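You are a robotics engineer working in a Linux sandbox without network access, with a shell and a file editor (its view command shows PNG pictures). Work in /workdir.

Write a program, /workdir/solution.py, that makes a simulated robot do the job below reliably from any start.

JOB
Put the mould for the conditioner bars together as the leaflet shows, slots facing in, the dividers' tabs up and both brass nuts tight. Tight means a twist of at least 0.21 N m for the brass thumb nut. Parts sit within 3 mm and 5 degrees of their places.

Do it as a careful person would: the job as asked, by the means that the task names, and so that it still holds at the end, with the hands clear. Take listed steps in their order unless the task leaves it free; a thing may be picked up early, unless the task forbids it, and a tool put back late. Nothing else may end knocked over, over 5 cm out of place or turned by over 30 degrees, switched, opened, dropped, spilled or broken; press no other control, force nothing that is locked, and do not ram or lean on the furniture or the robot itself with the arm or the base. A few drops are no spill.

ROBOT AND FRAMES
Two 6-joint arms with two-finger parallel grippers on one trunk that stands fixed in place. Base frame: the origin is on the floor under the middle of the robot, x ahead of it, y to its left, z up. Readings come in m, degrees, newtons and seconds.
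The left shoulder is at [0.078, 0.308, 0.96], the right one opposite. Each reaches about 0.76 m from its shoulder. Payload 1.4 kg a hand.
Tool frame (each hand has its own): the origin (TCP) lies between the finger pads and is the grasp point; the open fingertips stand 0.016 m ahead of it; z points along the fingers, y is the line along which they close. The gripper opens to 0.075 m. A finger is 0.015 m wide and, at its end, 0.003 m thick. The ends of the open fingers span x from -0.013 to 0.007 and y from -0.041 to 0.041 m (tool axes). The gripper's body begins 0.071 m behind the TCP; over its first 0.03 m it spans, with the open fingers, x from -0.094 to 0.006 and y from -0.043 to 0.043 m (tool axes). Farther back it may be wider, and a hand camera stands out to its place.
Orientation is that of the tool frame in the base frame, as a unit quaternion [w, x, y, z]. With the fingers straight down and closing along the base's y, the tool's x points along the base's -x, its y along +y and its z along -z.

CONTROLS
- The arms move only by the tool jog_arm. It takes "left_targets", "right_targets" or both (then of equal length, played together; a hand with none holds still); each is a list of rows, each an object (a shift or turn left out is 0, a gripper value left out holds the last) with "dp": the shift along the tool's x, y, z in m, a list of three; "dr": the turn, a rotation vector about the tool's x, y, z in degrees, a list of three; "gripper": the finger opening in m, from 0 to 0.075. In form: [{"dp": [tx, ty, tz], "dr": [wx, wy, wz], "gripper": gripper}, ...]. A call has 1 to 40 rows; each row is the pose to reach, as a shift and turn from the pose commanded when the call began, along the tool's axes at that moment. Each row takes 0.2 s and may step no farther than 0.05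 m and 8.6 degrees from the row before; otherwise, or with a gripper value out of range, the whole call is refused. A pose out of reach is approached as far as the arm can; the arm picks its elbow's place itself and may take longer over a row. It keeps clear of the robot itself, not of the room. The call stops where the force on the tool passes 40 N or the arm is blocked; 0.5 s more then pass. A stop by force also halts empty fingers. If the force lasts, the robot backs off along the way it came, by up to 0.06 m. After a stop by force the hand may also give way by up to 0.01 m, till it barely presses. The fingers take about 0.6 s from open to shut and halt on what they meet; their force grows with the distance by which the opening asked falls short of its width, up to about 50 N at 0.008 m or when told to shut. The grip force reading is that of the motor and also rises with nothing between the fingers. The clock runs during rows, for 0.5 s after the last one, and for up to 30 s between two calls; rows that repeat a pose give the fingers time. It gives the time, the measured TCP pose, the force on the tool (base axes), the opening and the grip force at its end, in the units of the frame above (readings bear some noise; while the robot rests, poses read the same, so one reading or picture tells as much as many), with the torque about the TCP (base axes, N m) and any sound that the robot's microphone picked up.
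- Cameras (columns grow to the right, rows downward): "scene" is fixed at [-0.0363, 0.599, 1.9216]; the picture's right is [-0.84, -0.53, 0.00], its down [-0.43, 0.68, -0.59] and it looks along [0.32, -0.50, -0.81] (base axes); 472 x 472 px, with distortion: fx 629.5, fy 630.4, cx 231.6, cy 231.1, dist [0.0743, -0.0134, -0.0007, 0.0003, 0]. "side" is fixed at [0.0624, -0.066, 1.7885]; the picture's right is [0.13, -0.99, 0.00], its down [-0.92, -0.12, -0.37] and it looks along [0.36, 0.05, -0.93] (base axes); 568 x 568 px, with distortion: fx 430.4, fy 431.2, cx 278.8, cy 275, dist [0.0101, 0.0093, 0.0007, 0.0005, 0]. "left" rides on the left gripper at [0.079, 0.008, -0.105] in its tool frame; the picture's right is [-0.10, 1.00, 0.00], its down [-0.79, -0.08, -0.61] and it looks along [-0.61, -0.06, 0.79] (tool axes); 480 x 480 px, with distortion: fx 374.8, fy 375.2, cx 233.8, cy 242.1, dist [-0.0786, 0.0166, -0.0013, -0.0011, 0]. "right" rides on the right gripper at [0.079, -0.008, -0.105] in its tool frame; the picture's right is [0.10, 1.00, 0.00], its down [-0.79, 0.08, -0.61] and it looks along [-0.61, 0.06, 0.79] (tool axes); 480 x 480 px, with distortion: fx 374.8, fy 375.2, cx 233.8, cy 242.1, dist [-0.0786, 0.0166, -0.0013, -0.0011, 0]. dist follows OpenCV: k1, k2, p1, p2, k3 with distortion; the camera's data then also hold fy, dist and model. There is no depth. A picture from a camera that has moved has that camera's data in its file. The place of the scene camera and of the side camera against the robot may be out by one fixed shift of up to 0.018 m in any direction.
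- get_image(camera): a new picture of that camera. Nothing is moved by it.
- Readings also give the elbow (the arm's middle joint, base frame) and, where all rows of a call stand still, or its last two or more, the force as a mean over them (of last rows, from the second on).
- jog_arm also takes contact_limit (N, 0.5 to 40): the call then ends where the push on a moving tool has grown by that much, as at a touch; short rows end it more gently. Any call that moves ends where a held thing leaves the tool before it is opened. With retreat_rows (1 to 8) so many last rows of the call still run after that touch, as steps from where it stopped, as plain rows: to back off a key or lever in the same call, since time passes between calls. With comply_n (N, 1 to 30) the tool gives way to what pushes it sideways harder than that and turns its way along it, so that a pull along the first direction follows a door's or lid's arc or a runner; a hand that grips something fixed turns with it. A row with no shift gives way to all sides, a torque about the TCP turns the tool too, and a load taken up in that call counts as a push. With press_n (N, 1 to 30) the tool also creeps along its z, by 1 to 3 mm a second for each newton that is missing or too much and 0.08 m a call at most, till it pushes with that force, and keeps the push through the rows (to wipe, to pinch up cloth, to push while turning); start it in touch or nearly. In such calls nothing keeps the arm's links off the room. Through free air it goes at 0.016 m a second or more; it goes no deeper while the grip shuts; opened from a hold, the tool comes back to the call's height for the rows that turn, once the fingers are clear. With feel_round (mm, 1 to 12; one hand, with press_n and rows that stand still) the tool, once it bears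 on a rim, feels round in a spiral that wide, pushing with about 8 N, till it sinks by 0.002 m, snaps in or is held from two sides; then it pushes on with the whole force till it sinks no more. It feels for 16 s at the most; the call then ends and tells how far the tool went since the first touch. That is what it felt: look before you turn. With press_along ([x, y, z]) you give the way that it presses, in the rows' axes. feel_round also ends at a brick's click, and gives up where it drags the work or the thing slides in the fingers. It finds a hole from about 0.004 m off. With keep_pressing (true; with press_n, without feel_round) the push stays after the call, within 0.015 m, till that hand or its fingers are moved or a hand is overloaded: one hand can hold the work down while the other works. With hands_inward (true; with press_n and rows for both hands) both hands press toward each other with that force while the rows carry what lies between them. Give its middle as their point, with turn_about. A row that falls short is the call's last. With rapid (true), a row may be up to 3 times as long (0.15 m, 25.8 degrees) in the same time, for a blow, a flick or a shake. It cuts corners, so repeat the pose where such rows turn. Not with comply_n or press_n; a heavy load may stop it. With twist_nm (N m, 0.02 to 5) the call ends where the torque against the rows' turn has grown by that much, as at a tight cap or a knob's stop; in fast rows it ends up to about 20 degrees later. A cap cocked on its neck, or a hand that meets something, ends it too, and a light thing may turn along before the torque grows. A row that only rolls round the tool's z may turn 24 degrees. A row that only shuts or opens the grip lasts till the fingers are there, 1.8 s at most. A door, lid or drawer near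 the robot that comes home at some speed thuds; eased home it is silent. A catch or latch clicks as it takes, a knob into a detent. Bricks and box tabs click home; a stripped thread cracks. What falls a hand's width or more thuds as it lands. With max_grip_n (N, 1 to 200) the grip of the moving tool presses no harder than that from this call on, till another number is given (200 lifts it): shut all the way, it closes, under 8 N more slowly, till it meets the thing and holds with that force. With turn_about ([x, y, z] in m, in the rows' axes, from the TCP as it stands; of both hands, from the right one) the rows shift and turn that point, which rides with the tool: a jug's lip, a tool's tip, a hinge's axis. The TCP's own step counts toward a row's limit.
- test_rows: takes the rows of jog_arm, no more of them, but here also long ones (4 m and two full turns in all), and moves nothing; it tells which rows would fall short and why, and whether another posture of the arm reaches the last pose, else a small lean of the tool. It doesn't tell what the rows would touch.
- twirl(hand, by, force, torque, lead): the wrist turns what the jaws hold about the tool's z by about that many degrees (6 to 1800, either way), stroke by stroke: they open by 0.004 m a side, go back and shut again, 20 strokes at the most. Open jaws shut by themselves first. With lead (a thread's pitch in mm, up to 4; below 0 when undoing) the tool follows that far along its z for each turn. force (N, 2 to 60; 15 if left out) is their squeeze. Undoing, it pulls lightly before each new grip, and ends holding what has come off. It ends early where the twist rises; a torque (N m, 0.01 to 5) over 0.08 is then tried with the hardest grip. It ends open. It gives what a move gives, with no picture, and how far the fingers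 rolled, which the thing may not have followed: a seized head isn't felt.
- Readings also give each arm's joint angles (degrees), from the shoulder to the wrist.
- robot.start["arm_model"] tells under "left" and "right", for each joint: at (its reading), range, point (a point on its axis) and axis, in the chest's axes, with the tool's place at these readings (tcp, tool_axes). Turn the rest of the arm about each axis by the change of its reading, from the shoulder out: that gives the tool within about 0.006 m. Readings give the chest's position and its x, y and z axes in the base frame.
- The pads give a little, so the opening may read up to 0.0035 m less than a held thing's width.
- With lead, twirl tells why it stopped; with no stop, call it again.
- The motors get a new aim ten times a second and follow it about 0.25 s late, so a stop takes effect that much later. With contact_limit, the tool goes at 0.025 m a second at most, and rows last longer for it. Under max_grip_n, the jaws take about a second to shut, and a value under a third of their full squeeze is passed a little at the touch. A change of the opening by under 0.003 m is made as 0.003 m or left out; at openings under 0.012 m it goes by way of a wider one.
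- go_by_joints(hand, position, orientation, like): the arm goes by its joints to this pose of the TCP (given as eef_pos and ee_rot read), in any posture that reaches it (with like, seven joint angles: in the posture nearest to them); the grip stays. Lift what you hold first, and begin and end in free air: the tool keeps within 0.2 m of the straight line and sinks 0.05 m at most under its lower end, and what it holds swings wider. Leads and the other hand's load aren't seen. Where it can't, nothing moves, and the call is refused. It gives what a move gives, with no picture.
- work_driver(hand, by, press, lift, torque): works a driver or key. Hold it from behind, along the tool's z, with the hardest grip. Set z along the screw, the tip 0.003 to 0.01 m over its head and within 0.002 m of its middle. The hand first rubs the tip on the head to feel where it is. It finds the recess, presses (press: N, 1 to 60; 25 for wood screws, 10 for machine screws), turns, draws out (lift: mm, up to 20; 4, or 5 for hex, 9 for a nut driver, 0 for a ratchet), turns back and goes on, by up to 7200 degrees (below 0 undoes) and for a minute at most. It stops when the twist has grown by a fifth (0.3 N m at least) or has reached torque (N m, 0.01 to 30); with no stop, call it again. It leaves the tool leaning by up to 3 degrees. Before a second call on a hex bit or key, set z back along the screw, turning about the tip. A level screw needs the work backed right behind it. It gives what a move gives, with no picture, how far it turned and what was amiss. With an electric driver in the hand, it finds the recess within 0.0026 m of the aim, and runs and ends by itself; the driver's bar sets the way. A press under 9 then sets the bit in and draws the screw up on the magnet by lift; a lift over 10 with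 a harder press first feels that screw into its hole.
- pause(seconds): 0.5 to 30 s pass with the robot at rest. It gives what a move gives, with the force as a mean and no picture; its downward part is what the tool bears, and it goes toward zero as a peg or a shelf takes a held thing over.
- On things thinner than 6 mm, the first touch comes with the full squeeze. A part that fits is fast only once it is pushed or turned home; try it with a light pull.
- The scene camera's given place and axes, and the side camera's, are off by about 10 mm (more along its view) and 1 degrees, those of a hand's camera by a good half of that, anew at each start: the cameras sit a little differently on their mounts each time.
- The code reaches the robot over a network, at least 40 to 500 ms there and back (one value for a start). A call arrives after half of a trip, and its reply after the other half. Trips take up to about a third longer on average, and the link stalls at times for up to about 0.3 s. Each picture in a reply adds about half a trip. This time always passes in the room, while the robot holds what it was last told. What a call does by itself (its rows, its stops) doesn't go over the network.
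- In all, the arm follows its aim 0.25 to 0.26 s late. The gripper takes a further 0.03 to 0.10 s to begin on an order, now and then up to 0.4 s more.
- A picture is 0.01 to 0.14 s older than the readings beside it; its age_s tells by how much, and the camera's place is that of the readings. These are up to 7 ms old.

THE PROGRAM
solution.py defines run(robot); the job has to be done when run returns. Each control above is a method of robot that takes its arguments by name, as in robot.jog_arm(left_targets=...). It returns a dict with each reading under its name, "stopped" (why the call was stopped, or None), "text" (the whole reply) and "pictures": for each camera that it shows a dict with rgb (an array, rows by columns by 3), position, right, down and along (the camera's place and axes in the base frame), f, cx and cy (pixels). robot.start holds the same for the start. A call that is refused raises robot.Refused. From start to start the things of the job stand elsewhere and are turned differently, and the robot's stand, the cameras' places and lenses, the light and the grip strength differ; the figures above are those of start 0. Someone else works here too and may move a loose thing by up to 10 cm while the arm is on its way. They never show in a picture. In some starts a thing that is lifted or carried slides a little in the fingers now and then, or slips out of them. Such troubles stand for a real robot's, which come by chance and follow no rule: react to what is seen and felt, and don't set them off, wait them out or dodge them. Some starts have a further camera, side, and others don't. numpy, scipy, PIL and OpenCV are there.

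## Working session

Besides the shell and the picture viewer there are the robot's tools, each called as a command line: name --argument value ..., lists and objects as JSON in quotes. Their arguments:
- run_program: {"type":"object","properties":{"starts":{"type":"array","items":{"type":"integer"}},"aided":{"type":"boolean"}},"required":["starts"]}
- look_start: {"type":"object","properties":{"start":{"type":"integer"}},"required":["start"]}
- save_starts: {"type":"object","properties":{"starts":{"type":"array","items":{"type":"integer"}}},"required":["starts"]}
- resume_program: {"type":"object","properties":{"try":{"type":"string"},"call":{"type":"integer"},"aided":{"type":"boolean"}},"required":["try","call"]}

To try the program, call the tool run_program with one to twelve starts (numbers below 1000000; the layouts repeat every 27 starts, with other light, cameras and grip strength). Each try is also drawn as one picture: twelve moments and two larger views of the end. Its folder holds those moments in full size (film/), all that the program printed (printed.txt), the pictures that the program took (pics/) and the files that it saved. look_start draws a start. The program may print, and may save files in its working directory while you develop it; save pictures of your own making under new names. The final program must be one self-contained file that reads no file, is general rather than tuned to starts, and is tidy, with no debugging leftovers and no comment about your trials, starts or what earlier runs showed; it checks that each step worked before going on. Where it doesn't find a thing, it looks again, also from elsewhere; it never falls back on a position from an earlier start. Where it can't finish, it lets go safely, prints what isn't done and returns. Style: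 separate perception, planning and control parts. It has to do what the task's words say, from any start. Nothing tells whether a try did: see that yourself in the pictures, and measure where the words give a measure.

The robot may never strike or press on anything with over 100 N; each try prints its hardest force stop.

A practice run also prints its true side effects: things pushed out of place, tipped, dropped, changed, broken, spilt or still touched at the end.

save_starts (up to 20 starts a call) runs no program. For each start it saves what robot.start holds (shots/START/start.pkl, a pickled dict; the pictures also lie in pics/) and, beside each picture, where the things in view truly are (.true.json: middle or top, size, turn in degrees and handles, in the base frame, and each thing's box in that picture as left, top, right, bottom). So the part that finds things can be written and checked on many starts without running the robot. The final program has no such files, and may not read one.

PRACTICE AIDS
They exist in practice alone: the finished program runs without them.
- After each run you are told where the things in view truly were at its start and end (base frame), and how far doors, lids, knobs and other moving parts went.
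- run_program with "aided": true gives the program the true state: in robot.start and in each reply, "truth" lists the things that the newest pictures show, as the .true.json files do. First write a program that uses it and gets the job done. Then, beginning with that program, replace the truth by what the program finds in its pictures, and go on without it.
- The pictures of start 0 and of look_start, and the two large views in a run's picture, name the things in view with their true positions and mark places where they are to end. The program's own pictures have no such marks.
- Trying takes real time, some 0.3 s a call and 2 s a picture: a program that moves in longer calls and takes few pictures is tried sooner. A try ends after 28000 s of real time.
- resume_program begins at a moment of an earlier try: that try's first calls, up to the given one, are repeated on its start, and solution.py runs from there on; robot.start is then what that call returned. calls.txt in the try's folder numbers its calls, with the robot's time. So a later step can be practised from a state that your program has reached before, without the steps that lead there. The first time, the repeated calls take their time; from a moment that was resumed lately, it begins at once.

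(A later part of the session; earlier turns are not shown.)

View /workdir/runs/032_start84/film.png

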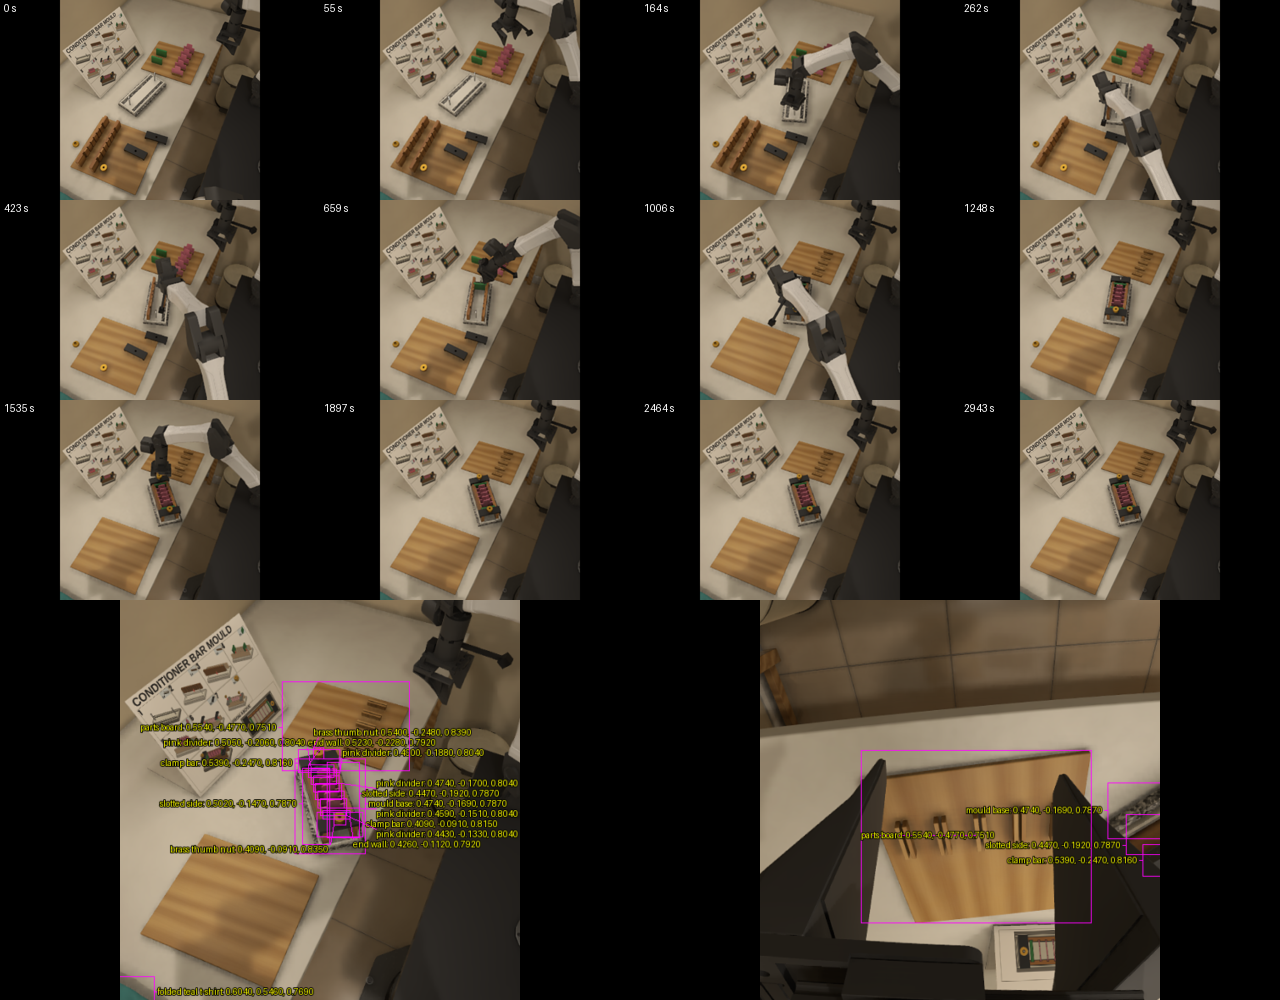

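View /workdir/runs/032_start68/film.png

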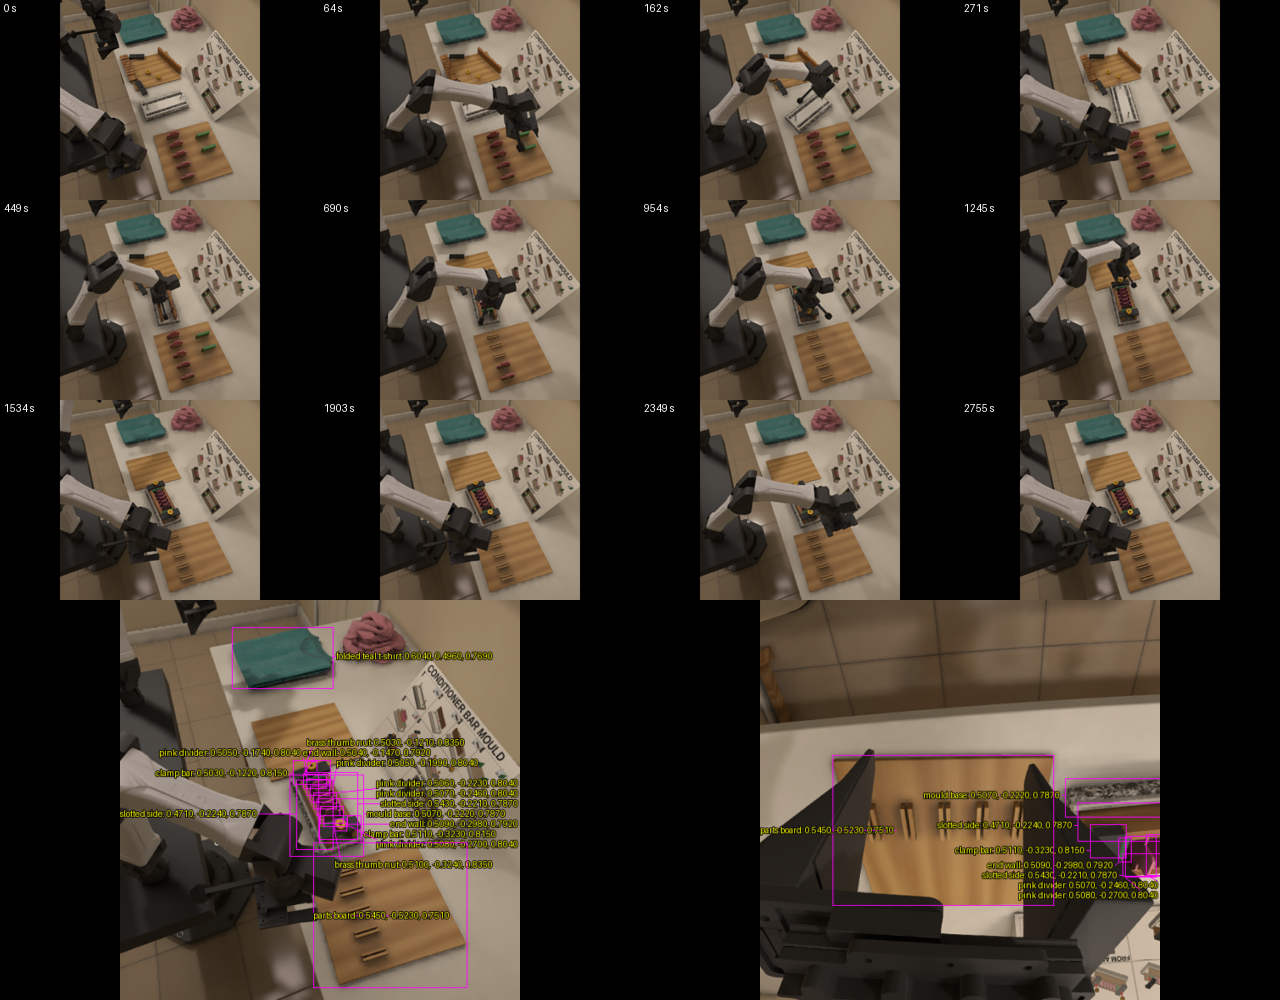

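View /workdir/runs/032_start88/film.png

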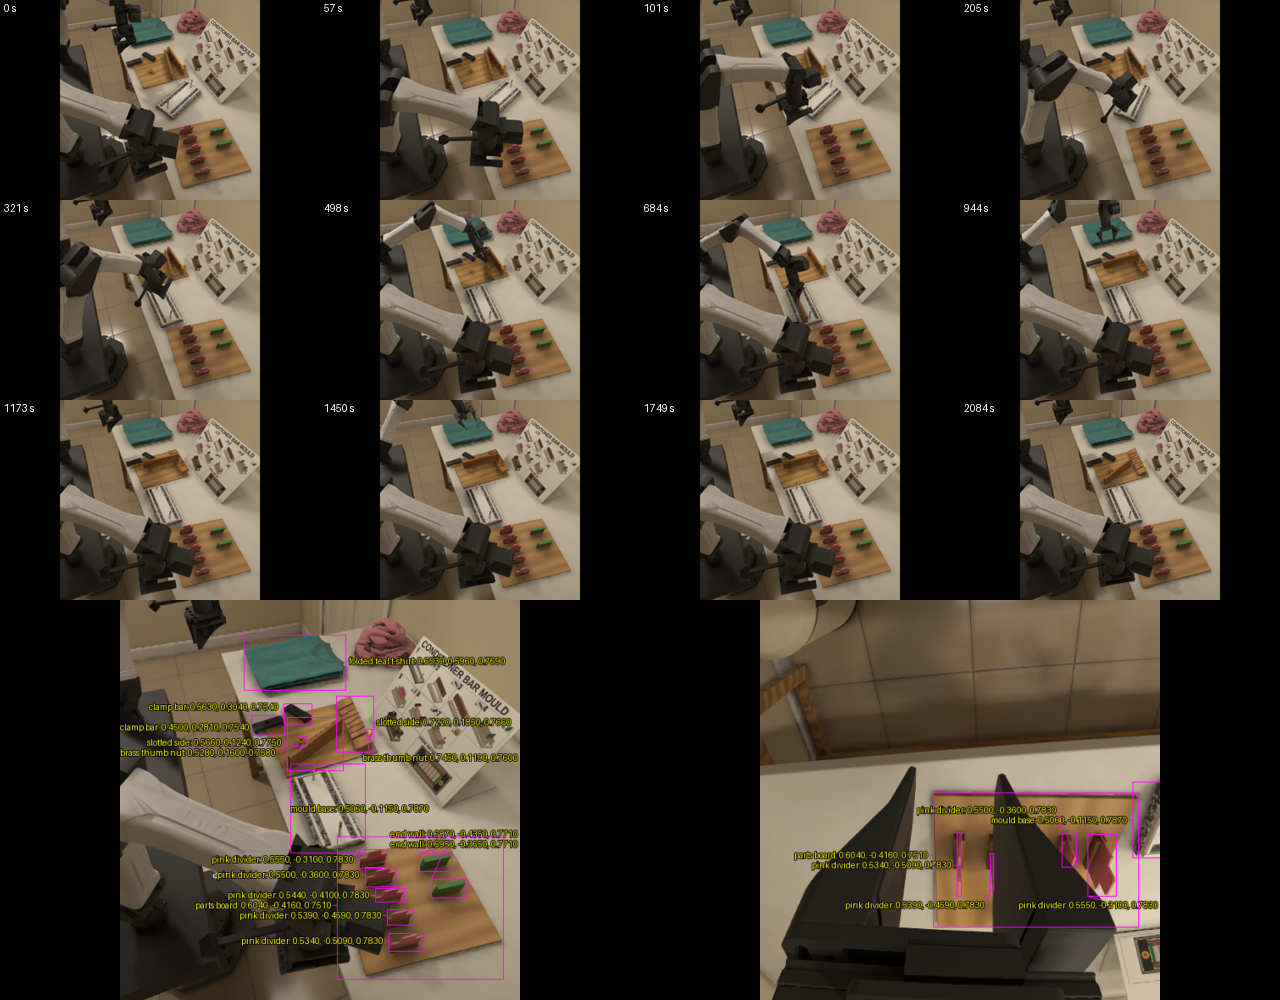

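View /workdir/runs/032_start75/film.png

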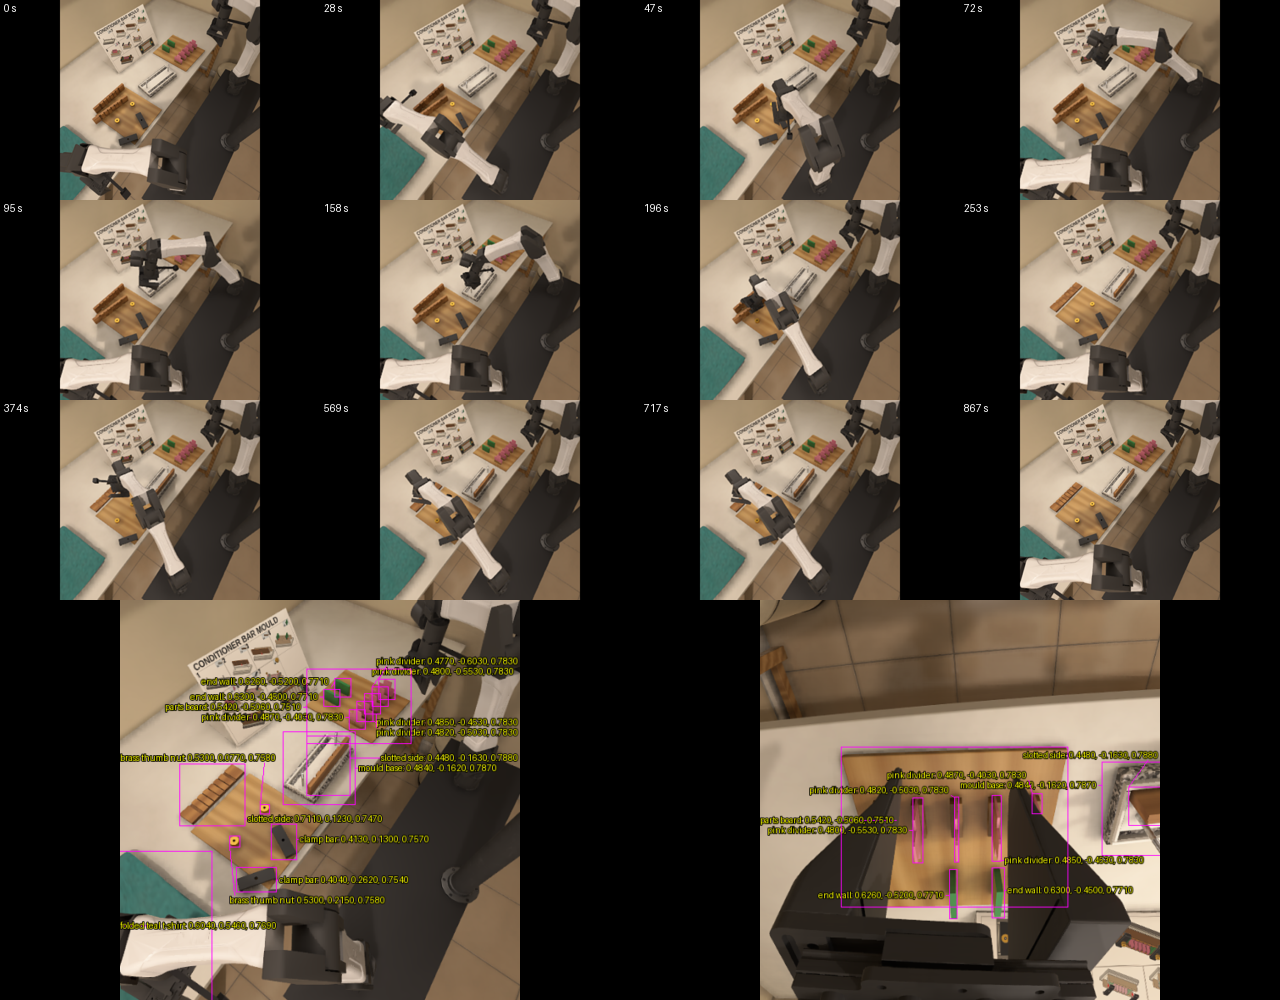

